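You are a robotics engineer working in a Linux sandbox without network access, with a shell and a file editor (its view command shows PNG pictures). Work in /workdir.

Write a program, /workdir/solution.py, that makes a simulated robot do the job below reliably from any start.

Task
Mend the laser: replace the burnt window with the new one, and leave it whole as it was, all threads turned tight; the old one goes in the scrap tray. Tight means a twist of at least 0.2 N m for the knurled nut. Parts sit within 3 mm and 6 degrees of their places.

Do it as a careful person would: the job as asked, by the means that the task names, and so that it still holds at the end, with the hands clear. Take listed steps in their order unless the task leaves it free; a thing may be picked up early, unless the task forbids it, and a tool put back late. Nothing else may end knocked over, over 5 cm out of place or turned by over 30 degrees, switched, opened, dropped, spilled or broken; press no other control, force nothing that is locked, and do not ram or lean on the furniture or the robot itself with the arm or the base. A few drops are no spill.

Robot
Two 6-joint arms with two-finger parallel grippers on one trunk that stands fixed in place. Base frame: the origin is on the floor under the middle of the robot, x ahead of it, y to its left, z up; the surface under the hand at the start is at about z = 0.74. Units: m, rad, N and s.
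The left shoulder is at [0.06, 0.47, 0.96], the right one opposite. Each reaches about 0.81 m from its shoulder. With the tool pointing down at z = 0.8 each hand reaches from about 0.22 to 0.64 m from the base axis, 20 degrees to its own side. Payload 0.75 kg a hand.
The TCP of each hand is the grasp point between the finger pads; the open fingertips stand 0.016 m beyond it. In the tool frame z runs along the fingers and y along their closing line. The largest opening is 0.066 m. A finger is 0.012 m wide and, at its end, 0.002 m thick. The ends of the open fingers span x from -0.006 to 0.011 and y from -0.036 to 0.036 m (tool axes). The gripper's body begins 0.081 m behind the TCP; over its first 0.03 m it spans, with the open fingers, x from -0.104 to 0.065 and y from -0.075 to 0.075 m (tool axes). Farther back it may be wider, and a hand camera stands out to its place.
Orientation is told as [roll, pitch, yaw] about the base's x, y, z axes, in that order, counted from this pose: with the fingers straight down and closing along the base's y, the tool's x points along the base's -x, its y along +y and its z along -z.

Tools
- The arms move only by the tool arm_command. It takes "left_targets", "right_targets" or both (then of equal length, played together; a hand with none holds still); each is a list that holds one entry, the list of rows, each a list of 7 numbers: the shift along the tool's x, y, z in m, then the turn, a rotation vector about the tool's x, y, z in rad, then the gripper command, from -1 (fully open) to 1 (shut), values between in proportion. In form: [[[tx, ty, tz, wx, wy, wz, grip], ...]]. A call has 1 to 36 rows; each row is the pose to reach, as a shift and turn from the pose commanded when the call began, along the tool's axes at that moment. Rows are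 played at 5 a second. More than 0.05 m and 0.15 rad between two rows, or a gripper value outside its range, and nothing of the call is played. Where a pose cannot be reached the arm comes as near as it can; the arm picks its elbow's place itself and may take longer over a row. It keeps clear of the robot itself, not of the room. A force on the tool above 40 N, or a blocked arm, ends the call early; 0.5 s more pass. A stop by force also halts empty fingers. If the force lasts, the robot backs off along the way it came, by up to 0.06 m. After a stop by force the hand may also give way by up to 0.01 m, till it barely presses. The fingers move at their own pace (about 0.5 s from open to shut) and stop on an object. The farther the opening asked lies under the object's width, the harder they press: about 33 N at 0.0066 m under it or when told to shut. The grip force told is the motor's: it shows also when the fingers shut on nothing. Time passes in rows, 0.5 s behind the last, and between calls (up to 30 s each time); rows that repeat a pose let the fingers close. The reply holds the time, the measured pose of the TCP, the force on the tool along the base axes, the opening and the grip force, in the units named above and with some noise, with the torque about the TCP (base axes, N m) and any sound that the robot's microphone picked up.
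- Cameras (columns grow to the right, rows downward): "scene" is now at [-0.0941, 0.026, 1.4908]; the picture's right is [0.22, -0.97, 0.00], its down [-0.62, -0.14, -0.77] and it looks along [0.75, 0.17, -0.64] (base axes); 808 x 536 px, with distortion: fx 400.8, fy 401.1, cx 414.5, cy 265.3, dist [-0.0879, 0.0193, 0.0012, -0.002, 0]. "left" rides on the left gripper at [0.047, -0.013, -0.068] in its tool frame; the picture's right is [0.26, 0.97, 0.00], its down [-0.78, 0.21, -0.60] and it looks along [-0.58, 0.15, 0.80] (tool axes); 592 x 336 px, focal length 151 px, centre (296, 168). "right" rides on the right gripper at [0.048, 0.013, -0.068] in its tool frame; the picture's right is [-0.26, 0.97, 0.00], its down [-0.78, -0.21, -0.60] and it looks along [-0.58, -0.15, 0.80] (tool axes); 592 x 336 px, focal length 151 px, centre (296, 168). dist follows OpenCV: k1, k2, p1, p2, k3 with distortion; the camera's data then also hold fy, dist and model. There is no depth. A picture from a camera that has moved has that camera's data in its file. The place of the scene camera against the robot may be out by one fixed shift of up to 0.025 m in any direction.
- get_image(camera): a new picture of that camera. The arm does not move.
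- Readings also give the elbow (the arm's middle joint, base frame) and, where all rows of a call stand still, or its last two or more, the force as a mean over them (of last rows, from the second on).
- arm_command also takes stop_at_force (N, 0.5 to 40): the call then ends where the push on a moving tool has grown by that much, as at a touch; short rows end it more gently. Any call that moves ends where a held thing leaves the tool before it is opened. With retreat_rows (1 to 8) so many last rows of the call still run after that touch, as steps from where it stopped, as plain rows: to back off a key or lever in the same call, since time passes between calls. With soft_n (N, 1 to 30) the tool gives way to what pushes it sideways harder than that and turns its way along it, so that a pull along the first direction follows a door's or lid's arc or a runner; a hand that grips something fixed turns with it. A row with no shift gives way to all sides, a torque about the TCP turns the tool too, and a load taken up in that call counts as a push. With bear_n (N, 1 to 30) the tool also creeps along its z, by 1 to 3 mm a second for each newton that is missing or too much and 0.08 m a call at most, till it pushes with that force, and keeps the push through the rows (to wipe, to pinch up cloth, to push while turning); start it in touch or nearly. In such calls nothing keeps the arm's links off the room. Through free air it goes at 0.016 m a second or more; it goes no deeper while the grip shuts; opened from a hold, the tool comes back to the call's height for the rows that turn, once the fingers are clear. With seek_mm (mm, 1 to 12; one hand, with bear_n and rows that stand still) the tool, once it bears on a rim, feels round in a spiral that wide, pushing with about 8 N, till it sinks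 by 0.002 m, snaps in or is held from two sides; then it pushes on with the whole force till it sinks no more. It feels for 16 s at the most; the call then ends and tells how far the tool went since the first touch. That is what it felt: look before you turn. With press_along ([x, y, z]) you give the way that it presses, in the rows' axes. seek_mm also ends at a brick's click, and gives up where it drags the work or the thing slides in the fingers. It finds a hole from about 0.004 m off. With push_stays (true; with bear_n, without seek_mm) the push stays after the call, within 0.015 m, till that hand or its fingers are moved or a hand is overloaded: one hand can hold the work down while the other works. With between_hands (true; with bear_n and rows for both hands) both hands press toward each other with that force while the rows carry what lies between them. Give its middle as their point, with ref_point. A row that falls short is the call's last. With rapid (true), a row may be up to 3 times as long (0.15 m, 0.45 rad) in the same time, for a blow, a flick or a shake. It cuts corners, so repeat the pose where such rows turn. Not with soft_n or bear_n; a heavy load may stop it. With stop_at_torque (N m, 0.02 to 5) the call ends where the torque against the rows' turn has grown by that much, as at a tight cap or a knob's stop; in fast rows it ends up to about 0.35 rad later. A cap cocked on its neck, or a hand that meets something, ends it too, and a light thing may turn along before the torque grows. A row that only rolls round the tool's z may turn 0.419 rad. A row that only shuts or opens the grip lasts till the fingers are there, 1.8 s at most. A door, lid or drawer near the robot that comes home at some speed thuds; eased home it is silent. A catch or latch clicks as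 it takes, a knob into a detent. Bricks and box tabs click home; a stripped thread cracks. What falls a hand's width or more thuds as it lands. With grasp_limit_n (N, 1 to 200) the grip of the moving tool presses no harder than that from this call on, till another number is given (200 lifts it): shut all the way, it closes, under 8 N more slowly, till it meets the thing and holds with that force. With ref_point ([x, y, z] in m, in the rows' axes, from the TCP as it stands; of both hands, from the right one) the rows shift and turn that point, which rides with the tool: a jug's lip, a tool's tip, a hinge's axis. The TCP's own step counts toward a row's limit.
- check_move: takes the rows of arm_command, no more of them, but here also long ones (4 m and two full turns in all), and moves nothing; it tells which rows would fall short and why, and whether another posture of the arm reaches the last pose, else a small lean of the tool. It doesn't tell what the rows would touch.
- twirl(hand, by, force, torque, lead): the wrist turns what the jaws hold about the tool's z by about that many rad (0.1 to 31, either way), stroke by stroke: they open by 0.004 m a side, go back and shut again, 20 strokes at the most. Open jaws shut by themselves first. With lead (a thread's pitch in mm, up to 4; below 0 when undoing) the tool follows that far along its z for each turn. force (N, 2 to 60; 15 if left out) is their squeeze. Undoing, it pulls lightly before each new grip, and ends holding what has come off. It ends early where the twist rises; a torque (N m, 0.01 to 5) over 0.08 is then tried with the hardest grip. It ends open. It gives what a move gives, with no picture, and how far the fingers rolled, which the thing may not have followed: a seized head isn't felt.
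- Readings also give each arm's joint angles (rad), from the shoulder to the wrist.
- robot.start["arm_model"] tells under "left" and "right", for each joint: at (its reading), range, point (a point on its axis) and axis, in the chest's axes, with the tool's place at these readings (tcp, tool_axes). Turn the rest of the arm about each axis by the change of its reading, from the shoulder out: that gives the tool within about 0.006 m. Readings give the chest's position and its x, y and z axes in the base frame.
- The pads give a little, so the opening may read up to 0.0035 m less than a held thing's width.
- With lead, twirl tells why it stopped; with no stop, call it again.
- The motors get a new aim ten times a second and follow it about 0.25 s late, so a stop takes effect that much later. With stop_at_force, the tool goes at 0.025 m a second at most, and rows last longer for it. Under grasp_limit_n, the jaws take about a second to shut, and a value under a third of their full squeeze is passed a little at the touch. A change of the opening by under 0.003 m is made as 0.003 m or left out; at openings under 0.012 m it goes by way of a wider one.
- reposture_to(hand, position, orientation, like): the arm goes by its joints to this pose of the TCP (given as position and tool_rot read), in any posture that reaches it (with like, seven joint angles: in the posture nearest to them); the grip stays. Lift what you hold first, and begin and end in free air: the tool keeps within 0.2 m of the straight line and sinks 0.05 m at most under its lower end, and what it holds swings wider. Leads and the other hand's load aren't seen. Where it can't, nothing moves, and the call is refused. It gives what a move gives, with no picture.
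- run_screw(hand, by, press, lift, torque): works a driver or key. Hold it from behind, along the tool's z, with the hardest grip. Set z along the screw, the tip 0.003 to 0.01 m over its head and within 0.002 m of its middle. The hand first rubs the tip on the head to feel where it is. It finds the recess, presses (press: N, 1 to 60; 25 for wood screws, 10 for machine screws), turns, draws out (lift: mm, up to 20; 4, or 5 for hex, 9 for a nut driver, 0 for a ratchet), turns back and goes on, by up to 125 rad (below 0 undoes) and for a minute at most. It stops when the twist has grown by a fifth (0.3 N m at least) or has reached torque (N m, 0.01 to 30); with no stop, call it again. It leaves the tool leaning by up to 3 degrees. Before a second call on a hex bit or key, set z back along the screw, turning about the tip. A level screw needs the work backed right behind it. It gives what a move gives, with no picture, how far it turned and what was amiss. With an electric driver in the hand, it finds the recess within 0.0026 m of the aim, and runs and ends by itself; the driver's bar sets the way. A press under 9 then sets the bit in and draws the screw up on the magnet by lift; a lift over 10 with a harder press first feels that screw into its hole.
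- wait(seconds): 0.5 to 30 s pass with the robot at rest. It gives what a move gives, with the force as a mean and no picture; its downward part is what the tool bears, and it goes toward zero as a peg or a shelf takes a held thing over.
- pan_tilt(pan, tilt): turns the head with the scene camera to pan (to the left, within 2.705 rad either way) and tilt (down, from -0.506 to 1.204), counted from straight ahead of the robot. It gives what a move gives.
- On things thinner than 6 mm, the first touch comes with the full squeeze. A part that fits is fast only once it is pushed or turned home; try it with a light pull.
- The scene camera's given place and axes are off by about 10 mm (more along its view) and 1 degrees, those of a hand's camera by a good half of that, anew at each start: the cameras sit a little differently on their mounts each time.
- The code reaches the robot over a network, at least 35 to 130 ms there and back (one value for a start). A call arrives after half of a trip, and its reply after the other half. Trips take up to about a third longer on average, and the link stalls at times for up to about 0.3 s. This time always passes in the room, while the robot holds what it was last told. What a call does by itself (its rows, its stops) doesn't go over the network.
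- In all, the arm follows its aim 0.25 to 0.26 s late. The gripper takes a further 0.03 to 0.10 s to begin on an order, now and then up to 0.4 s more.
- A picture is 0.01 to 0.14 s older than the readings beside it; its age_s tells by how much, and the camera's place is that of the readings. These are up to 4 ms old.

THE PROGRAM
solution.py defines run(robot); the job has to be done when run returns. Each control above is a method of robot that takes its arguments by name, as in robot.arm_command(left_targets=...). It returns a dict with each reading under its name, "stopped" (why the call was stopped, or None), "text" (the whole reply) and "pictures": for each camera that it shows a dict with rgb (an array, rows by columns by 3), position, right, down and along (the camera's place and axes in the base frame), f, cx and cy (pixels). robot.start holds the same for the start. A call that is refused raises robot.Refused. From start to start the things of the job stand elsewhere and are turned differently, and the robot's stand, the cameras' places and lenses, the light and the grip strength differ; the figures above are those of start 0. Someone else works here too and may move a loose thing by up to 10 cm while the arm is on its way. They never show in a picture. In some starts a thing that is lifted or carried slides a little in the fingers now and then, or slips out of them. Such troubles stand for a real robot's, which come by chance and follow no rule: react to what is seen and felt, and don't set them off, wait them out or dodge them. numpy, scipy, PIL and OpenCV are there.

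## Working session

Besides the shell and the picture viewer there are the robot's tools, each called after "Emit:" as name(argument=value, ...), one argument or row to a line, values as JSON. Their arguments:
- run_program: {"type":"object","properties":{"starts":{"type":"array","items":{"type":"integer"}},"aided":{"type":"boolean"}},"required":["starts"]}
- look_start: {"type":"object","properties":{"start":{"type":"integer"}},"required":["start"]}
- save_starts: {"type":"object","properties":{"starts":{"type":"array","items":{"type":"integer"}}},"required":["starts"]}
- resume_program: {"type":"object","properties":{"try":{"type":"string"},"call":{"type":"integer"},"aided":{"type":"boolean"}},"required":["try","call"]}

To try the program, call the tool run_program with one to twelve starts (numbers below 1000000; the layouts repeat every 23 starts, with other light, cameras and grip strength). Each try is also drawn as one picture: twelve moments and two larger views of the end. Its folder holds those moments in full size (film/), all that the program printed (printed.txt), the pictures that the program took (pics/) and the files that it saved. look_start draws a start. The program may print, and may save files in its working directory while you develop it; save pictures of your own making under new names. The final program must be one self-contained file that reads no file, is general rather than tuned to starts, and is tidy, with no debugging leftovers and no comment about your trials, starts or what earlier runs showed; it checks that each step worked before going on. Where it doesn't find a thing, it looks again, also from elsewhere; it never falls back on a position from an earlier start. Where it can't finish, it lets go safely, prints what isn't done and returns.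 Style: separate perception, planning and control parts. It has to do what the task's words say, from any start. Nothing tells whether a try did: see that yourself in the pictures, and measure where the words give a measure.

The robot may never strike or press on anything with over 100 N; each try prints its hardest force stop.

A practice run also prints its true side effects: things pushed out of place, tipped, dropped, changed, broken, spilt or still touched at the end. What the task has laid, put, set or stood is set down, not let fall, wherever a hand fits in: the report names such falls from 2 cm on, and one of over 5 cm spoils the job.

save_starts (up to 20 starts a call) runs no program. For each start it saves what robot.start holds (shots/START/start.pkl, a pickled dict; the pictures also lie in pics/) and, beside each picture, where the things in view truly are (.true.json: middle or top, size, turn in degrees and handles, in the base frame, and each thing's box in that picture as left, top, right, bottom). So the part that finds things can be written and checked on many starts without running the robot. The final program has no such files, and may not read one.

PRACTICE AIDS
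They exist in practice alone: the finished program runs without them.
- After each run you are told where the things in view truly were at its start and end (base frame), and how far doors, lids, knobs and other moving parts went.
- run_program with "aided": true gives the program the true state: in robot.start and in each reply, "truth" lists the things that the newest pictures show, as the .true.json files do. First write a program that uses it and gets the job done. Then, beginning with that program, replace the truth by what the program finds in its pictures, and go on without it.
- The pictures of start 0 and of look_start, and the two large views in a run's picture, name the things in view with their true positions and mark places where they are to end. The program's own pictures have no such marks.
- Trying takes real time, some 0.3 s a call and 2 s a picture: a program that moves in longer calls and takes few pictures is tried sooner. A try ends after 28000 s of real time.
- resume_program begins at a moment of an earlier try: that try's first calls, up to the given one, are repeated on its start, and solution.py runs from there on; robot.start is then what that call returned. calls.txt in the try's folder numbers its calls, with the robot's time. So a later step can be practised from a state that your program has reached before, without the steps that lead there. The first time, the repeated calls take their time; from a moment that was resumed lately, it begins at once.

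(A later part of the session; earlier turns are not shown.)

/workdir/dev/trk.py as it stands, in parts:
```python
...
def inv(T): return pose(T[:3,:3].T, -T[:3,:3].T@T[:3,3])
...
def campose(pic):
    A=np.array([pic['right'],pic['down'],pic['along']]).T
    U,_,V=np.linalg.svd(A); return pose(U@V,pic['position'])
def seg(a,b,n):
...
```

```bash
cd /workdir
mkdir -p dev/src; cat > dev/src/a_geom.py <<'EOF'
import cv2
import numpy as np
from scipy.spatial import ConvexHull
from scipy.spatial.transform import Rotation

MM = 0.001
DEG = np.pi / 180
UP = np.array([0.0, 0.0, 1.0])
TOOL_DOWN = np.diag([-1.0, 1.0, -1.0])


class Trouble(Exception):
    """A step did not work out."""


# ======================================================================
# Geometry
# ======================================================================

def turn(vector):
    return Rotation.from_rotvec(vector).as_matrix()


def turn_of(matrix):
    return Rotation.from_matrix(matrix).as_rotvec()


def pose(place=(0, 0, 0), axes=np.eye(3)):
    out = np.eye(4)
    out[:3, :3], out[:3, 3] = axes, place
    return out


def level_pose(place, yaw=0.0):
    return pose(place, turn(UP * yaw))


def inverse(T):
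    return pose(-T[:3, :3].T @ T[:3, 3], T[:3, :3].T)


def carry(T, points):
    return np.asarray(points, float) @ T[:3, :3].T + T[:3, 3]


def shifted(T, by):
    return pose(T[:3, 3] + by, T[:3, :3])


def yaw_of(T):
    return np.arctan2(T[1, 0], T[0, 0])


def tilt_of(T):
    return np.arccos(np.clip(T[2, 2], -1, 1))


def unit(vector):
    return np.asarray(vector, float) / max(np.linalg.norm(vector), 1e-12)


def wrap(angle, period=2 * np.pi):
    return (angle + period / 2) % period - period / 2


def line_marks(start, end, count):
    """Points along a straight edge, with their tangents."""
    start, end = np.array(start, float), np.array(end, float)
    share = (np.arange(count) + 0.5) / count
    return start + share[:, None] * (end - start), np.tile(unit(end - start), (count, 1))


def ring_marks(centre, radius, count):
    """Points around a level circle, with their tangents."""
    angle = (np.arange(count) + 0.5) * 2 * np.pi / count
    cos, sin = np.cos(angle), np.sin(angle)
    return np.array(centre) + radius * np.c_[cos, sin, 0 * cos], np.c_[-sin, cos, 0 * cos]


class Hull:
    """A convex solid that hides what lies behind it; margin swells it."""

    def __init__(self, corners, margin):
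        self.planes = np.unique(ConvexHull(corners).equations.round(7), axis=0)
        self.planes[:, 3] -= margin

    def marks(self, eye):
        return []

    def hides(self, eye, points):
        rate = (points - eye) @ self.planes[:, :3].T
        rate = np.where(abs(rate) < 1e-12, 1e-12, rate)
        cut = -(self.planes[:, :3] @ eye + self.planes[:, 3]) / rate
        enter = np.where(rate < 0, cut, 0).max(axis=1)
        leave = np.where(rate > 0, cut, 1).min(axis=1)
        return np.maximum(enter, 0) < np.minimum(leave, 1)


class Box(Hull):
    """A box about the z axis, with so many marks on its x, y and z edges."""

    def __init__(self, half_x, half_y, low, high, counts=(12, 26, 3)):
        bounds = [(-half_x, half_x), (-half_y, half_y), (low, high)]
        corners = np.array(np.meshgrid(*bounds, indexing="ij")).reshape(3, -1).T
        super().__init__(corners, -0.3 * MM)
        self.edges = [line_marks(corners[i], corners[i + bit], count)
                      for bit, count in zip((4, 2, 1), counts) for i in range(8)
                      if count and not i & bit]

    def marks(self, eye):
        return self.edges


class Cone:
    """An upright cylinder or cut cone."""

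    def __init__(self, centre, low, high, radius, top_radius=None, counts=(28, 6)):
        self.centre, self.low, self.high = np.array(centre, float), low, high
        self.radius, self.top_radius = radius, top_radius or radius
        self.slope = (self.top_radius - radius) / (high - low)
        self.counts = counts

    def marks(self, eye):
        out = [ring_marks((*self.centre, self.low), self.radius, self.counts[0]),
               ring_marks((*self.centre, self.high), self.top_radius, self.counts[0])]
        away = eye[:2] - self.centre
        cos = (self.radius + self.slope * (eye[2] - self.low)) / max(np.linalg.norm(away), 1e-6)
        if abs(cos) < 1:
            for angle in np.arctan2(away[1], away[0]) + np.arccos(cos) * np.array([-1, 1]):
                way = np.array([np.cos(angle), np.sin(angle)])
                out.append(line_marks((*self.centre + self.radius * way, self.low),
                                      (*self.centre + self.top_radius * way, self.high),
                                      self.counts[1]))
        return out

    def hides(self, eye, points):
        skin = 0.3 * MM
        ray = points - eye
        rise = np.where(abs(ray[:, 2]) < 1e-9, 1e-9, ray[:, 2])
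        ends = np.sort(np.clip((np.array([[self.low + skin], [self.high - skin]]) - eye[2]) / rise, 0, 1), 0)
        radius = self.radius - skin + self.slope * (eye[2] - self.low)
        away = eye[:2] - self.centre
        a = (ray[:, :2] ** 2).sum(axis=1) - (self.slope * rise) ** 2
        b = ray[:, :2] @ away - radius * self.slope * rise
        at = np.vstack([ends, np.clip(-b / np.maximum(a, 1e-12), *ends)])
        inside = (a * at ** 2 + 2 * b * at + away @ away - radius ** 2).min(axis=0) < 0
        return inside & (ends[1] > ends[0])


class Drawing:
    """Edges on a surface: holes, labels."""

    def __init__(self, *edges):
        self.edges = list(edges)

    def marks(self, eye):
        return self.edges

    def hides(self, eye, points):
        return np.zeros(len(points), bool)


EOF
cat > dev/src/b_model.py <<'EOF'
# ======================================================================
# What the things look like. Each has its origin in the middle of its
# underside, z up and y along its length.
# ======================================================================

TABLE_Z = 0.74
STUD_Y = 48 * MM
BODY_TOP = 80 * MM
STUD_TOP = 125 * MM
PLATE_X, PLATE_Y = 22 * MM, 60 * MM
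NUT_NECK, NUT_HEIGHT, NUT_RADIUS = 13 * MM, 25.6 * MM, 12.7 * MM


def plate_shape(thickness, *extras):
    holes = [ring_marks((0, y, thickness), 4 * MM, 10) for y in (-STUD_Y, STUD_Y)]
    return [Box(PLATE_X, PLATE_Y, 0, thickness), Drawing(*holes), *extras]


def body_shape():
    label = np.array([(-25.5, -43.4, 43.4), (-25.5, 43.4, 43.4), (-25.5, 43.4, 69.8), (-25.5, -43.4, 69.8)]) * MM
    shape = [Box(49.2 * MM, 84.2 * MM, 0, 9.6 * MM, (24, 36, 0)),
             Box(25.4 * MM, 60.3 * MM, 9.6 * MM, BODY_TOP, (12, 26, 12)),
             Box(35.3 * MM, 44.4 * MM, 9.6 * MM, 35.6 * MM, (14, 14, 3)),
             Drawing(*[line_marks(label[i - 1], label[i], (5, 20)[i % 2]) for i in range(4)])]
    shape += [Cone((x * 38.2 * MM, y * 75 * MM), 9.6 * MM, 14.8 * MM, 4.2 * MM, counts=(8, 1))
              for x in (-1, 1) for y in (-1, 1)]
    return shape


BODY = body_shape()
WINDOW = plate_shape(13 * MM)
BLOCK = plate_shape(14.8 * MM)
NOZZLE = plate_shape(7.2 * MM, Cone((0, 0), 7.2 * MM, 35.2 * MM, 16 * MM, 6.7 * MM))
NUT = [Cone((0, 0), 0, NUT_NECK, 6.7 * MM, counts=(12, 4)),
       Cone((0, 0), NUT_NECK, NUT_HEIGHT, NUT_RADIUS, counts=(36, 6))]

# A finger in the tool frame, y counted outward from its pad: the two corners
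# of its end, then points on its far edge and on its back.
FINGER = np.array([(8.3, 0.5, 16.5), (-1.3, 0.1, 15.3), (-25.6, 6.7, -51.8), (18.7, 25.8, -37.9)]) * MM
FINGER_BLADE = np.vstack([FINGER, np.array([(18.7, 2, -37.9), (-25.6, 30, -51.8)]) * MM])
FINGER_ROOT = np.array([(x, y, z) for y in (3, 31) for x, z in
                        ((16, -30), (25, -36), (25, -50), (5, -85), (-30, -85), (-27, -52))]) * MM


def finger_shape(opening):
    return [Hull((part + (0, opening / 2, 0)) * (1, side, 1), 1.2 * MM)
            for part in (FINGER_BLADE, FINGER_ROOT) for side in (-1, 1)]


def finger_marks(opening):
    """Marks on the fingers' outline; the tangents run with the dark side on one hand."""
    edges = []
    for side in (-1, 1):
        corner = (FINGER + (0, opening / 2, 0)) * (1, side, 1)
        for i, j, count, begin, end in ((0, 1, 5, 0.2, 0.8), (1, 2, 24, 0.04, 0.9), (3, 0, 16, 0.3, 0.95)):
            run = corner[j] - corner[i]
            points, tangents = line_marks(corner[i] + begin * run, corner[i] + end * run, count)
            edges.append((points, tangents * side))
    return [np.vstack(part) for part in zip(*edges)]


EOF
cat > dev/src/c_view.py <<'EOF'
# ======================================================================
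# Perception: fitting shapes to the edges in a picture
# ======================================================================

def camera_pose(picture):
    u, _, v = np.linalg.svd(np.array([picture["right"], picture["down"], picture["along"]]).T)
    return pose(picture["position"], u @ v)


class View:
    """One picture, the pose of its camera and the things known to block its sight."""

    def __init__(self, picture, camera, screens=()):
        self.rgb = np.asarray(picture["rgb"])
        self.camera, self.screens = camera, list(screens)
        self.focal = np.array([picture["f"], picture.get("fy", picture["f"])], float)
        self.centre = np.array([picture["cx"], picture["cy"]]) - 0.5
        self.warp = np.array(picture.get("dist", np.zeros(5)), float)
        self.size = np.array(self.rgb.shape[1::-1])
        level = max(np.percentile(self.rgb[::4, ::4].mean(axis=2), 80), 30.0)
        self.tone = cv2.GaussianBlur(np.sqrt(self.rgb.astype(np.float32) * np.float32(0.6 / level) + 0.01), (0, 0), 0.6)
        self._ridges = None

    def pixels(self, points):
        """Where points of the camera frame show."""
        flat = points[..., :2] / np.maximum(points[..., 2:], 1e-4)
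        if self.warp.any():
            k1, k2, p1, p2, k3 = self.warp
            x, y = np.clip(flat[..., 0], -3, 3), np.clip(flat[..., 1], -3, 3)
            r2 = x * x + y * y
            swell = 1 + r2 * (k1 + r2 * (k2 + r2 * k3))
            flat = np.stack([x * swell + 2 * p1 * x * y + p2 * (r2 + 2 * x * x),
                             y * swell + p1 * (r2 + 2 * y * y) + 2 * p2 * x * y], -1)
        return flat * self.focal + self.centre

    def project(self, points):
        return self.pixels(carry(inverse(self.camera), points))

    def normals(self, points, tangents):
        run = self.pixels(points + 1e-5 * tangents) - self.pixels(points)
        run /= np.linalg.norm(run, axis=-1, keepdims=True) + 1e-15
        return np.stack([-run[..., 1], run[..., 0]], -1)

    def shows(self, points, screens=()):
        """Which points are in the picture and behind nothing."""
        eye = self.camera[:3, 3]
        local = carry(inverse(self.camera), points)
        at = self.pixels(local)
        clear = (local[:, 2] > 0.01) & (at > 3).all(axis=1) & (at < self.size - 4).all(axis=1)
        for shape, T in self.screens + list(screens):
            back = inverse(T)
            for solid in shape:
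                clear[clear] = ~solid.hides(carry(back, eye), carry(back, points[clear]))
        return clear

    def marks(self, things):
        """The edge points of (shape, pose) pairs that can be seen, with their tangents."""
        points, tangents = [], []
        for shape, T in things:
            eye = carry(inverse(T), self.camera[:3, 3])
            for edge in (edge for solid in shape for edge in solid.marks(eye)):
                points.append(carry(T, edge[0]))
                tangents.append(edge[1] @ T[:3, :3].T)
        points, tangents = np.vstack(points), np.vstack(tangents)
        clear = self.shows(points, things)
        return points[clear], tangents[clear]

    def edges_across(self, at, normals, reach, rising=False):
        """Offsets and strengths of the edges along each normal; rising keeps dark-to-light ones."""
        steps = np.arange(-reach - 0.5, reach + 0.6, 0.5)
        along = np.c_[-normals[:, 1], normals[:, 0]]
        profile = 0
        for side in (-1, 0, 1):
            grid = (at[:, None] + steps[:, None] * normals[:, None] + side * along[:, None]).astype(np.float32)
            profile = profile + cv2.remap(self.tone, grid[..., 0], grid[..., 1], cv2.INTER_LINEAR,
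                                          borderMode=cv2.BORDER_REPLICATE)
        slope = (profile[:, 2:] - profile[:, :-2]) / 3
        slope = slope.mean(axis=2) if rising else np.linalg.norm(slope, axis=2)
        before, peak, after = slope[:, :-2], slope[:, 1:-1], slope[:, 2:]
        found = (peak > before) & (peak >= after) & (peak > 0.015)
        offset = steps[2:-2] + 0.25 * (before - after) / np.minimum(before - 2 * peak + after, -1e-9)
        return np.where(found, offset, 1e3), np.where(found, np.minimum(peak / 0.06, 1), 0)

    def ridges(self):
        """Blurred edge strength for eight directions of the normal."""
        if self._ridges is None:
            dx, dy = (cv2.Sobel(self.tone, cv2.CV_32F, *order, scale=1 / 8) for order in ((1, 0), (0, 1)))
            xx, xy, yy = (dx * dx).sum(axis=2), (dx * dy).sum(axis=2), (dy * dy).sum(axis=2)
            strength = np.clip((np.sqrt(xx + yy) - 0.012) / 0.04, 0, 1)
            angle = np.arctan2(2 * xy, xx - yy) / 2
            self._ridges = np.array([cv2.GaussianBlur(strength * np.cos(angle - k * np.pi / 8) ** 16, (0, 0), 2.0)
                                     for k in range(8)])
        return self._ridges


class Fit:
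    """Slides a rigid group of things until its edges lie on those of a view.

    The group turns about and shifts along the axes of pivot; doubt holds the
    standard deviations of those three turns and three shifts. Afterwards
    motion is the correction found, score the share of marks that met an edge
    and count the number of marks in sight.
    """

    NOISE_PX = 2.0

    def __init__(self, view, things, pivot, doubt, tries=4):
        self.view, self.things, self.pivot = view, things, pivot
        self.doubt = np.array(doubt, float)
        self.motion, self.score, self.count = np.eye(4), 0.0, 0
        self.spread = self.doubt
        trials = [self._refine(start, (2.5, 1.8, 1.2)) for start in self._starts(tries)]
        trials = [trial for trial in trials if trial]
        best = trials and self._refine(max(trials, key=self._merit)[0], (1.2, 0.9, 0.8))
        if best:
            self.change, self.score, self.count, self.spread = best
            self.motion = self._motion(self.change)

    def _motion(self, change):
        return self.pivot @ pose(change[3:], turn(change[:3])) @ inverse(self.pivot)

    def _merit(self, trial):
        return trial[1] - 0.004 * ((trial[0] / self.doubt) ** 2).sum()

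    def _marks(self, change):
        motion = self._motion(change)
        return self.view.marks([(shape, motion @ T) for shape, T in self.things])

    def _starts(self, tries):
        """The prior guess, and the best distinct ones of many guesses around it."""
        starts = [np.zeros(6)]
        points, tangents = self._marks(starts[0])
        if tries < 2 or len(points) < 12:
            return starts
        view, dice = self.view, np.random.default_rng(1)
        few = dice.permutation(len(points))[:160]
        to_camera = inverse(view.camera)
        normals = view.normals(carry(to_camera, points[few]), tangents[few] @ to_camera[:3, :3].T)
        layer = np.round(np.arctan2(normals[:, 1], normals[:, 0]) * 8 / np.pi).astype(int) % 8
        local = carry(inverse(self.pivot), points[few])
        guesses = dice.normal(size=(400 * tries, 6)) * self.doubt * 1.2
        for narrowing in (0.35, 0.15, 0):
            moved = local @ turn(guesses[:, :3]).transpose(0, 2, 1) + guesses[:, None, 3:]
            at = view.pixels(carry(to_camera @ self.pivot, moved))
            cell = np.clip(np.round(at), 0, view.size - 1).astype(int)
            merit = view.ridges()[layer, cell[..., 1], cell[..., 0]].mean(axis=1)
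            order = np.argsort(0.001 * ((guesses / self.doubt) ** 2).sum(axis=1) - merit)
            if narrowing:
                kept = guesses[order[:10 * tries]]
                spawn = np.repeat(kept, 20, axis=0)
                guesses = np.vstack([kept, spawn + dice.normal(size=spawn.shape) * self.doubt * narrowing])
        chosen = []
        for i in order[:40 * tries]:
            if len(chosen) < tries and all(np.linalg.norm(at[i] - at[j], axis=1).mean() > 2.5 for j in chosen):
                chosen.append(i)
        return starts + list(guesses[chosen])

    def _edges(self, at, normals, reach):
        return self.view.edges_across(at, normals, reach)

    def _refine(self, change, widths):
        view, to_camera = self.view, inverse(self.view.camera)
        axes = to_camera[:3, :3] @ self.pivot[:3, :3]
        prior = np.diag(self.doubt ** -2.0)
        for width in widths:
            points, tangents = self._marks(change)
            if len(points) < 12:
                return None
            points = carry(to_camera, points)
            normals = view.normals(points, tangents @ to_camera[:3, :3].T)
            offset, strength = self._edges(view.pixels(points), normals, np.ceil(2.5 * width + 1))
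            depth = points[:, 2:]
            pull = view.focal[0] / depth * np.c_[normals, -(normals * points[:, :2]).sum(axis=1)[:, None] / depth]
            lever = points - carry(to_camera @ self.pivot, change[3:])
            slopes = np.c_[np.cross(lever, pull) @ axes, pull @ axes]
            step = np.zeros(6)
            for _ in range(4):
                miss = offset - (slopes @ step)[:, None]
                vote = strength * np.exp(-0.5 * (miss / width) ** 2)
                total = vote.sum(axis=1)
                weighted = slopes.T * (total / (total + 0.2) / self.NOISE_PX ** 2)
                stiffness = weighted @ slopes + prior
                mean_miss = (vote * miss).sum(axis=1) / (total + 1e-9)
                step += np.linalg.solve(stiffness, weighted @ mean_miss - prior @ (change + step))
            change = change + step
        return change, vote.max(axis=1).mean(), len(points), np.sqrt(np.diag(np.linalg.inv(stiffness)))


class FingerFit(Fit):
    """Fits the outline of the dark fingers, with the tool frame as the world."""

    NOISE_PX = 1.0

    def __init__(self, view, opening, doubt):
        self.outline = finger_marks(opening)
        super().__init__(view, [], view.camera, doubt, tries=6)

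    def _marks(self, change):
        motion = self._motion(change)
        points, tangents = carry(motion, self.outline[0]), self.outline[1] @ motion[:3, :3].T
        clear = self.view.shows(points)
        return points[clear], tangents[clear]

    def _edges(self, at, normals, reach):
        return self.view.edges_across(at, normals, reach, rising=True)


EOF
cat > dev/t1.py <<'EOF'
import pickle,time,sys
for f in 'a_geom b_model c_view'.split(): exec(open(f'/workdir/dev/src/{f}.py').read())
from trk import draw
np.set_printoptions(precision=1,suppress=True,linewidth=200)
def tool(rd,side): return pose(rd[side+'_position'],Rotation.from_euler('xyz',rd[side+'_tool_rot']).as_matrix()@TOOL_DOWN)
O=pose((0.443,0.01,0.74))
things=[(BODY,O),(WINDOW,shifted(O,UP*.08)),(BLOCK,shifted(O,UP*.093)),(NOZZLE,shifted(O,UP*.1078))]+[(NUT,shifted(O,(0,y,.115))) for y in(-.048,.048)]
ims=[]
for s in (0,1,2,3,7,12):
    M={}
    for k,l in enumerate(pickle.load(open(f'runs/006_start{s}/log.pkl','rb'))):
        h=l['side']; T=tool(l['read'],h); w=l['read'][h+'_width']; t=time.time()
        if l['tag']=='finger':
            if w>.04:
                v=View(l['pic'],inverse(T)@camera_pose(l['pic'])); f=FingerFit(v,w,[.006]*3+[.004,.004,.01]); m=inverse(f.motion)@v.camera
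                if w>.06: M[h]=m
                print(s,h,round(f.score,2),m[:3,3]*1000,f.change[:3]/DEG,f.spread*1000,round(time.time()-t,2))
            if s in(3,7) and h=='left':
                v=View(l['pic'],M[h],[(finger_shape(w),np.eye(4))]); U=np.mgrid[4:588:2,4:332:2].reshape(2,-1).T
                c=v.shows(carry(M[h],np.c_[(U-v.centre)/v.focal,np.ones(len(U))])); im=v.rgb[...,::-1].copy(); im[U[~c,1],U[~c,0]]=(0,255,0); ims.append(im)
        elif k%8 in(4,7):
            v=View(l['pic'],T@M[h],[(finger_shape(w),T)]); f=Fit(v,things,pose(T[:3,3]),[.05]*3+[.008]*3,tries=8); Tt=inverse(f.motion)@T
            print('    ',round(f.score,2),f.count,turn_of(Tt[:3,:3]@T[:3,:3].T)/DEG,(Tt-T)[:3,3]*1000,f.spread*1000,round(time.time()-t,2))
cv2.imwrite('pics/a.png',np.vstack([np.hstack([ims[i],ims[i+4]]) for i in range(3)]))
EOF
python3 dev/t1.py
```

```text
0 left 0.99 [ 52.  -15.  -71.2] [-0.  -0.1 -0. ] [4.5 4.7 2.4 0.5 0.4 0.4] 0.14
0 left 0.93 [ 51.9 -15.  -71.1] [-0.  -0.1  0. ] [4.8 5.  3.1 0.5 0.4 0.5] 0.14
     0.82 609 [ 0.7 -0.2 -0.7] [ 1.6  1.2 -1.2] [3.7 3.4 3.5 0.6 0.5 0.6] 0.31
     0.82 570 [ 0.8 -0.3 -0.6] [ 0.6  0.5 -1.5] [2.1 2.4 2.8 0.2 0.2 0.3] 0.36
0 right 0.96 [ 42.7   9.4 -66.3] [-0.   0.5 -0.4] [4.  4.2 2.  0.4 0.4 0.3] 0.12
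0 right 0.95 [ 42.6   9.2 -65.7] [-0.1  0.5 -0.2] [4.4 4.5 2.6 0.4 0.4 0.4] 0.12
     0.8 593 [ 1.  -1.9 -1.4] [-2.4  5.7 -0.2] [3.7 3.5 3.4 0.6 0.5 0.7] 0.35
     0.69 520 [ 1.  -1.9 -1.7] [-1.7  4.8  0.6] [2.4 2.5 2.7 0.2 0.2 0.3] 0.35
1 left 0.97 [ 42.8 -14.7 -61.9] [-0.   0.1  0.4] [4.  4.2 2.  0.4 0.4 0.3] 0.12
1 left 0.91 [ 42.6 -14.7 -61.8] [-0.1  0.1  0.4] [4.4 4.5 2.5 0.4 0.4 0.4] 0.12
     0.75 572 [-0.2 -0.6 -1.9] [-1.5 -1.8  1.1] [3.8 3.8 3.5 0.7 0.5 0.8] 0.31
     0.7 520 [-0.2 -0.7 -1.7] [-1.6 -1.4  0.2] [2.4 2.5 2.7 0.2 0.2 0.3] 0.35
1 right 0.99 [ 47.   17.1 -61. ] [-0.   0.2  0.3] [4.2 4.4 2.1 0.4 0.4 0.3] 0.12
1 right 0.96 [ 47.   17.1 -61.2] [-0.1  0.2  0.3] [4.5 4.8 2.8 0.4 0.4 0.4] 0.12
     0.83 603 [ 0.7  1.4 -0.6] [-1.2 -1.2 -1.4] [3.5 3.1 3.4 0.5 0.5 0.5] 0.3
     0.75 540 [ 0.8  1.1 -0.7] [ 0.4 -1.4 -0.1] [2.1 2.4 2.7 0.2 0.2 0.3] 0.35
2 left 0.98 [ 50.3 -11.1 -75.3] [ 0.  -0.2 -0.2] [4.5 4.6 2.4 0.4 0.4 0.4] 0.12
2 left 0.97 [ 50.3 -11.1 -75.2] [ 0.  -0.2 -0.3] [4.8 4.9 3.  0.5 0.4 0.5] 0.12
     0.81 629 [-2.9  2.1 -2.9] [-1.9 -1.3  2.7] [3.9 4.2 3.9 0.8 0.6 0.9] 0.25
     0.84 519 [-3.5  0.6 -2.4] [0.5 0.7 5.8] [2.7 2.4 3.  0.2 0.2 0.4] 0.35
2 right 0.98 [ 46.8  13.  -74.5] [-0.2  0.1 -0.2] [4.4 4.5 2.3 0.4 0.4 0.4] 0.12
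2 right 0.96 [ 46.8  13.1 -74.7] [-0.2  0.1 -0.2] [4.7 4.8 2.9 0.4 0.4 0.5] 0.12
     0.83 555 [-0.7  0.4  0.3] [-0.2 -1.9 -0.8] [3.8 3.9 3.6 0.7 0.5 0.9] 0.28
     0.77 571 [-0.9  0.5  0.5] [ 0.2 -1.6 -1.4] [2.1 2.5 2.8 0.2 0.2 0.3] 0.36
3 left 0.96 [ 45.4  -9.1 -75.8] [ 0.1 -0.2  0.1] [4.4 4.4 2.2 0.4 0.4 0.3] 0.13
3 left 0.94 [ 45.4  -9.1 -75.7] [ 0.1 -0.2  0.1] [4.7 4.7 2.8 0.4 0.4 0.5] 0.12
     0.76 588 [-0.6 -3.9 -0.7] [-3.  -8.3 -0.2] [3.9 4.  3.6 0.7 0.5 0.8] 0.27
     0.72 519 [-0.4 -3.7 -0.2] [-3.9 -7.  -0.4] [2.6 2.6 2.9 0.2 0.2 0.3] 0.34
3 right 0.99 [ 49.9  11.7 -67.8] [-0.1  0.  -0.2] [4.4 4.6 2.3 0.5 0.4 0.3] 0.12
3 right 0.98 [ 50.   11.6 -67.8] [-0.1  0.  -0.3] [4.7 4.9 3.  0.5 0.4 0.5] 0.12
     0.81 612 [ 2.2 -0.7 -2.3] [-3.6  4.1  0.1] [3.8 3.5 3.6 0.6 0.5 0.6] 0.28
     0.72 536 [ 1.8 -0.1 -2.6] [-1.9  3.3  2.1] [2.3 2.6 2.8 0.2 0.2 0.3] 0.34
7 left 0.97 [ 39.8 -14.8 -48. ] [ 0.2  0.3 -0.5] [3.6 4.  1.7 0.4 0.3 0.2] 0.13
7 left 0.96 [ 40.  -14.9 -48.7] [ 0.1  0.2 -0.3] [4.  4.4 2.3 0.4 0.3 0.3] 0.13
     0.8 600 [-1.7  3.8  5. ] [-0.3  5.6  3.5] [3.3 2.9 3.2 0.5 0.5 0.5] 0.35
     0.78 523 [-1.8  5.1  4.5] [1.6 4.9 5.2] [2.2 2.3 2.5 0.2 0.2 0.3] 0.34
7 right 0.99 [ 47.4  14.  -68.9] [-0.   0.2  0.1] [4.3 4.5 2.2 0.4 0.4 0.3] 0.12
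7 right 0.97 [ 47.5  14.1 -69.2] [-0.1  0.2  0.2] [4.7 4.8 2.9 0.4 0.4 0.5] 0.12
     0.8 602 [-4.2 -2.8 -0.8] [ 3.6 -1.3 -0.2] [3.6 3.  3.1 0.5 0.5 0.6] 0.34
     0.7 582 [-4.2 -1.9 -0.3] [ 0.9 -0.9 -4.6] [2.  2.5 2.8 0.2 0.2 0.3] 0.35
12 left 0.98 [ 54.  -13.3 -81.4] [-0.  -0.1  0.6] [4.7 4.8 2.6 0.4 0.4 0.4] 0.12
12 left 0.92 [ 54.  -13.1 -81.4] [-0.1 -0.   0.6] [5.  5.1 3.3 0.4 0.4 0.6] 0.12
     0.85 586 [ 2.1 -1.2 -0.9] [ 0.9  0.6 -1.9] [3.9 3.8 3.7 0.7 0.5 0.8] 0.21
     0.83 592 [ 2.2 -0.7 -1.2] [-0.6 -0.2 -3.6] [2.2 2.6 2.9 0.2 0.3 0.4] 0.35
12 right 0.97 [ 43.4  13.5 -74.8] [ 0.   0.4 -0.4] [4.3 4.3 2.2 0.4 0.4 0.3] 0.12
12 right 0.96 [ 43.2  13.3 -74.4] [-0.1  0.3 -0.3] [4.6 4.6 2.7 0.4 0.4 0.5] 0.12
     0.79 557 [ 0.9  0.4 -3. ] [-0.5  1.   1.2] [3.9 3.9 3.6 0.7 0.6 0.9] 0.26
     0.69 538 [ 1.1  0.7 -3.2] [-0.2  0.6  2.1] [2.3 2.7 2.9 0.2 0.2 0.3] 0.35
```

View /workdir/pics/a.png

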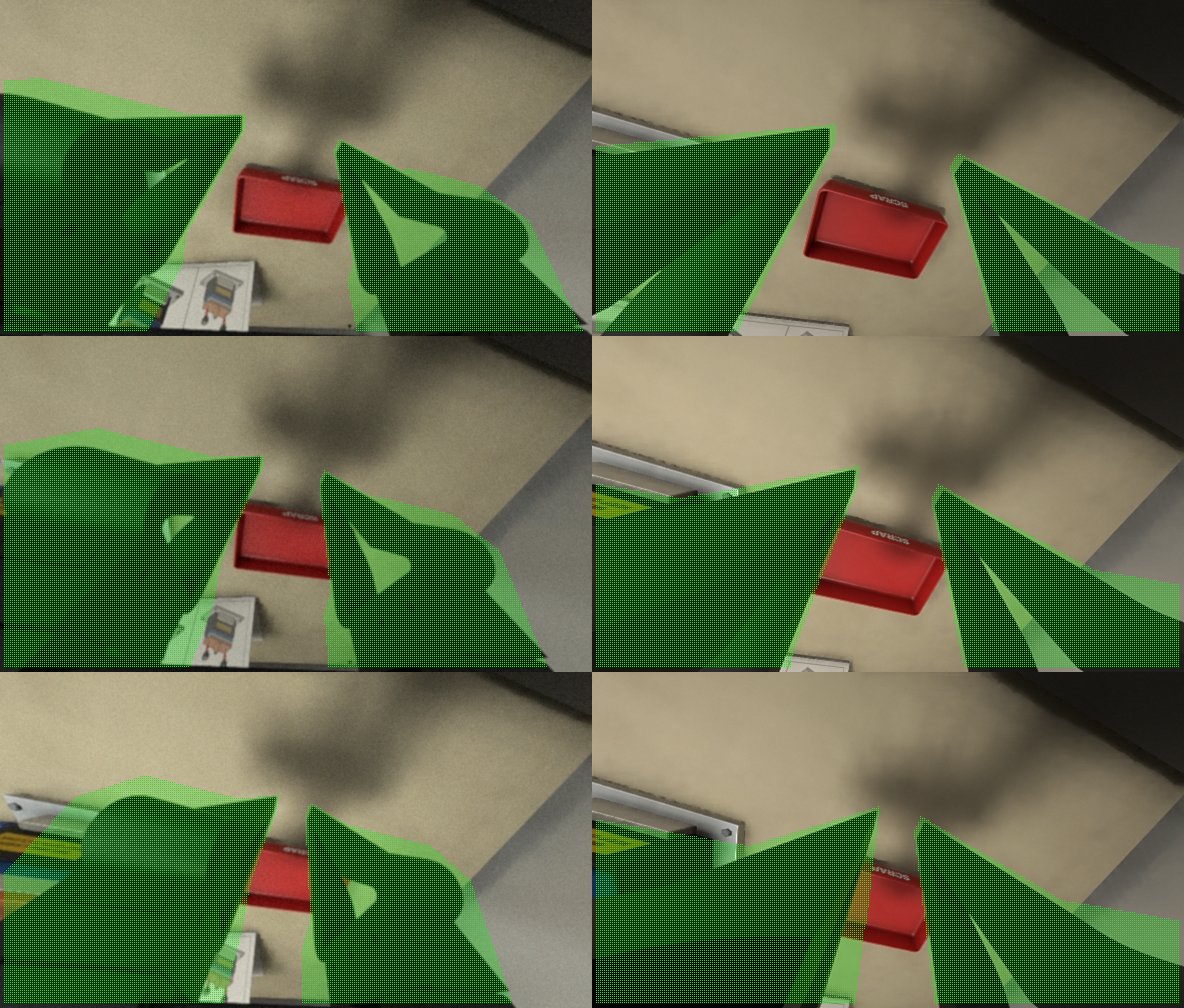

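```bash
cd /workdir; ls; ls dev dev/src runs
```

```text
dev
pics
runs
shots
solution.py
start0
dev:
Ts.pkl
cams6.pkl
exp1.py
exp2.py
exp3.py
fing.pkl
fing.py
fing2.py
fr.py
g.pkl
geo1.py
geo2.py
geo3.py
he.py
kin.py
lib0.py
mont.py
mount.pkl
pnp0.py
src
t1.py
trk.py
zoom.py

dev/src:
a_geom.py
b_model.py
c_view.py

runs:
002_start1
004_start0
005_start0
006_start0
006_start1
006_start12
006_start2
006_start3
006_start7
007_start0
007_start7
```

```bash
cd /workdir; cat dev/src/a_geom.py; cat dev/src/b_model.py
```

```text
import cv2
import numpy as np
from scipy.spatial import ConvexHull
from scipy.spatial.transform import Rotation

MM = 0.001
DEG = np.pi / 180
UP = np.array([0.0, 0.0, 1.0])
TOOL_DOWN = np.diag([-1.0, 1.0, -1.0])


class Trouble(Exception):
    """A step did not work out."""


# ======================================================================
# Geometry
# ======================================================================

def turn(vector):
    return Rotation.from_rotvec(vector).as_matrix()


def turn_of(matrix):
    return Rotation.from_matrix(matrix).as_rotvec()


def pose(place=(0, 0, 0), axes=np.eye(3)):
    out = np.eye(4)
    out[:3, :3], out[:3, 3] = axes, place
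    return out


def level_pose(place, yaw=0.0):
    return pose(place, turn(UP * yaw))


def inverse(T):
    return pose(-T[:3, :3].T @ T[:3, 3], T[:3, :3].T)


def carry(T, points):
    return np.asarray(points, float) @ T[:3, :3].T + T[:3, 3]


def shifted(T, by):
    return pose(T[:3, 3] + by, T[:3, :3])


def yaw_of(T):
    return np.arctan2(T[1, 0], T[0, 0])


def tilt_of(T):
    return np.arccos(np.clip(T[2, 2], -1, 1))


def unit(vector):
    return np.asarray(vector, float) / max(np.linalg.norm(vector), 1e-12)


def wrap(angle, period=2 * np.pi):
    return (angle + period / 2) % period - period / 2


def line_marks(start, end, count):
    """Points along a straight edge, with their tangents."""
    start, end = np.array(start, float), np.array(end, float)
    share = (np.arange(count) + 0.5) / count
    return start + share[:, None] * (end - start), np.tile(unit(end - start), (count, 1))


def ring_marks(centre, radius, count):
    """Points around a level circle, with their tangents."""
    angle = (np.arange(count) + 0.5) * 2 * np.pi / count
    cos, sin = np.cos(angle), np.sin(angle)
    return np.array(centre) + radius * np.c_[cos, sin, 0 * cos], np.c_[-sin, cos, 0 * cos]


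class Hull:
    """A convex solid that hides what lies behind it; margin swells it."""

    def __init__(self, corners, margin):
        self.planes = np.unique(ConvexHull(corners).equations.round(7), axis=0)
        self.planes[:, 3] -= margin

    def marks(self, eye):
        return []

    def hides(self, eye, points):
        rate = (points - eye) @ self.planes[:, :3].T
        rate = np.where(abs(rate) < 1e-12, 1e-12, rate)
        cut = -(self.planes[:, :3] @ eye + self.planes[:, 3]) / rate
        enter = np.where(rate < 0, cut, 0).max(axis=1)
        leave = np.where(rate > 0, cut, 1).min(axis=1)
        return np.maximum(enter, 0) < np.minimum(leave, 1)


class Box(Hull):
    """A box about the z axis, with so many marks on its x, y and z edges."""

    def __init__(self, half_x, half_y, low, high, counts=(12, 26, 3)):
        bounds = [(-half_x, half_x), (-half_y, half_y), (low, high)]
        corners = np.array(np.meshgrid(*bounds, indexing="ij")).reshape(3, -1).T
        super().__init__(corners, -0.3 * MM)
        self.edges = [line_marks(corners[i], corners[i + bit], count)
                      for bit, count in zip((4, 2, 1), counts) for i in range(8)
                      if count and not i & bit]

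    def marks(self, eye):
        return self.edges


class Cone:
    """An upright cylinder or cut cone."""

    def __init__(self, centre, low, high, radius, top_radius=None, counts=(28, 6)):
        self.centre, self.low, self.high = np.array(centre, float), low, high
        self.radius, self.top_radius = radius, top_radius or radius
        self.slope = (self.top_radius - radius) / (high - low)
        self.counts = counts

    def marks(self, eye):
        out = [ring_marks((*self.centre, self.low), self.radius, self.counts[0]),
               ring_marks((*self.centre, self.high), self.top_radius, self.counts[0])]
        away = eye[:2] - self.centre
        cos = (self.radius + self.slope * (eye[2] - self.low)) / max(np.linalg.norm(away), 1e-6)
        if abs(cos) < 1:
            for angle in np.arctan2(away[1], away[0]) + np.arccos(cos) * np.array([-1, 1]):
                way = np.array([np.cos(angle), np.sin(angle)])
                out.append(line_marks((*self.centre + self.radius * way, self.low),
                                      (*self.centre + self.top_radius * way, self.high),
                                      self.counts[1]))
        return out

    def hides(self, eye, points):
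        skin = 0.3 * MM
        ray = points - eye
        rise = np.where(abs(ray[:, 2]) < 1e-9, 1e-9, ray[:, 2])
        ends = np.sort(np.clip((np.array([[self.low + skin], [self.high - skin]]) - eye[2]) / rise, 0, 1), 0)
        radius = self.radius - skin + self.slope * (eye[2] - self.low)
        away = eye[:2] - self.centre
        a = (ray[:, :2] ** 2).sum(axis=1) - (self.slope * rise) ** 2
        b = ray[:, :2] @ away - radius * self.slope * rise
        at = np.vstack([ends, np.clip(-b / np.maximum(a, 1e-12), *ends)])
        inside = (a * at ** 2 + 2 * b * at + away @ away - radius ** 2).min(axis=0) < 0
        return inside & (ends[1] > ends[0])


class Drawing:
    """Edges on a surface: holes, labels."""

    def __init__(self, *edges):
        self.edges = list(edges)

    def marks(self, eye):
        return self.edges

    def hides(self, eye, points):
        return np.zeros(len(points), bool)


# ======================================================================
# What the things look like. Each has its origin in the middle of its
# underside, z up and y along its length.
# ======================================================================

TABLE_Z = 0.74
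STUD_Y = 48 * MM
BODY_TOP = 80 * MM
STUD_TOP = 125 * MM
PLATE_X, PLATE_Y = 22 * MM, 60 * MM
NUT_NECK, NUT_HEIGHT, NUT_RADIUS = 13 * MM, 25.6 * MM, 12.7 * MM


def plate_shape(thickness, *extras):
    holes = [ring_marks((0, y, thickness), 4 * MM, 10) for y in (-STUD_Y, STUD_Y)]
    return [Box(PLATE_X, PLATE_Y, 0, thickness), Drawing(*holes), *extras]


def body_shape():
    label = np.array([(-25.5, -43.4, 43.4), (-25.5, 43.4, 43.4), (-25.5, 43.4, 69.8), (-25.5, -43.4, 69.8)]) * MM
    shape = [Box(49.2 * MM, 84.2 * MM, 0, 9.6 * MM, (24, 36, 0)),
             Box(25.4 * MM, 60.3 * MM, 9.6 * MM, BODY_TOP, (12, 26, 12)),
             Box(35.3 * MM, 44.4 * MM, 9.6 * MM, 35.6 * MM, (14, 14, 3)),
             Drawing(*[line_marks(label[i - 1], label[i], (5, 20)[i % 2]) for i in range(4)])]
    shape += [Cone((x * 38.2 * MM, y * 75 * MM), 9.6 * MM, 14.8 * MM, 4.2 * MM, counts=(8, 1))
              for x in (-1, 1) for y in (-1, 1)]
    return shape


BODY = body_shape()
WINDOW = plate_shape(13 * MM)
BLOCK = plate_shape(14.8 * MM)
NOZZLE = plate_shape(7.2 * MM, Cone((0, 0), 7.2 * MM, 35.2 * MM, 16 * MM, 6.7 * MM))
NUT = [Cone((0, 0), 0, NUT_NECK, 6.7 * MM, counts=(12, 4)),
       Cone((0, 0), NUT_NECK, NUT_HEIGHT, NUT_RADIUS, counts=(36, 6))]

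# A finger in the tool frame, y counted outward from its pad: the two corners
# of its end, then points on its far edge and on its back.
FINGER = np.array([(8.3, 0.5, 16.5), (-1.3, 0.1, 15.3), (-25.6, 6.7, -51.8), (18.7, 25.8, -37.9)]) * MM
FINGER_BLADE = np.vstack([FINGER, np.array([(18.7, 2, -37.9), (-25.6, 30, -51.8)]) * MM])
FINGER_ROOT = np.array([(x, y, z) for y in (3, 31) for x, z in
                        ((16, -30), (25, -36), (25, -50), (5, -85), (-30, -85), (-27, -52))]) * MM


def finger_shape(opening):
    return [Hull((part + (0, opening / 2, 0)) * (1, side, 1), 1.2 * MM)
            for part in (FINGER_BLADE, FINGER_ROOT) for side in (-1, 1)]


def finger_marks(opening):
    """Marks on the fingers' outline; the tangents run with the dark side on one hand."""
    edges = []
    for side in (-1, 1):
        corner = (FINGER + (0, opening / 2, 0)) * (1, side, 1)
        for i, j, count, begin, end in ((0, 1, 5, 0.2, 0.8), (1, 2, 24, 0.04, 0.9), (3, 0, 16, 0.3, 0.95)):
            run = corner[j] - corner[i]
            points, tangents = line_marks(corner[i] + begin * run, corner[i] + end * run, count)
            edges.append((points, tangents * side))
    return [np.vstack(part) for part in zip(*edges)]
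```

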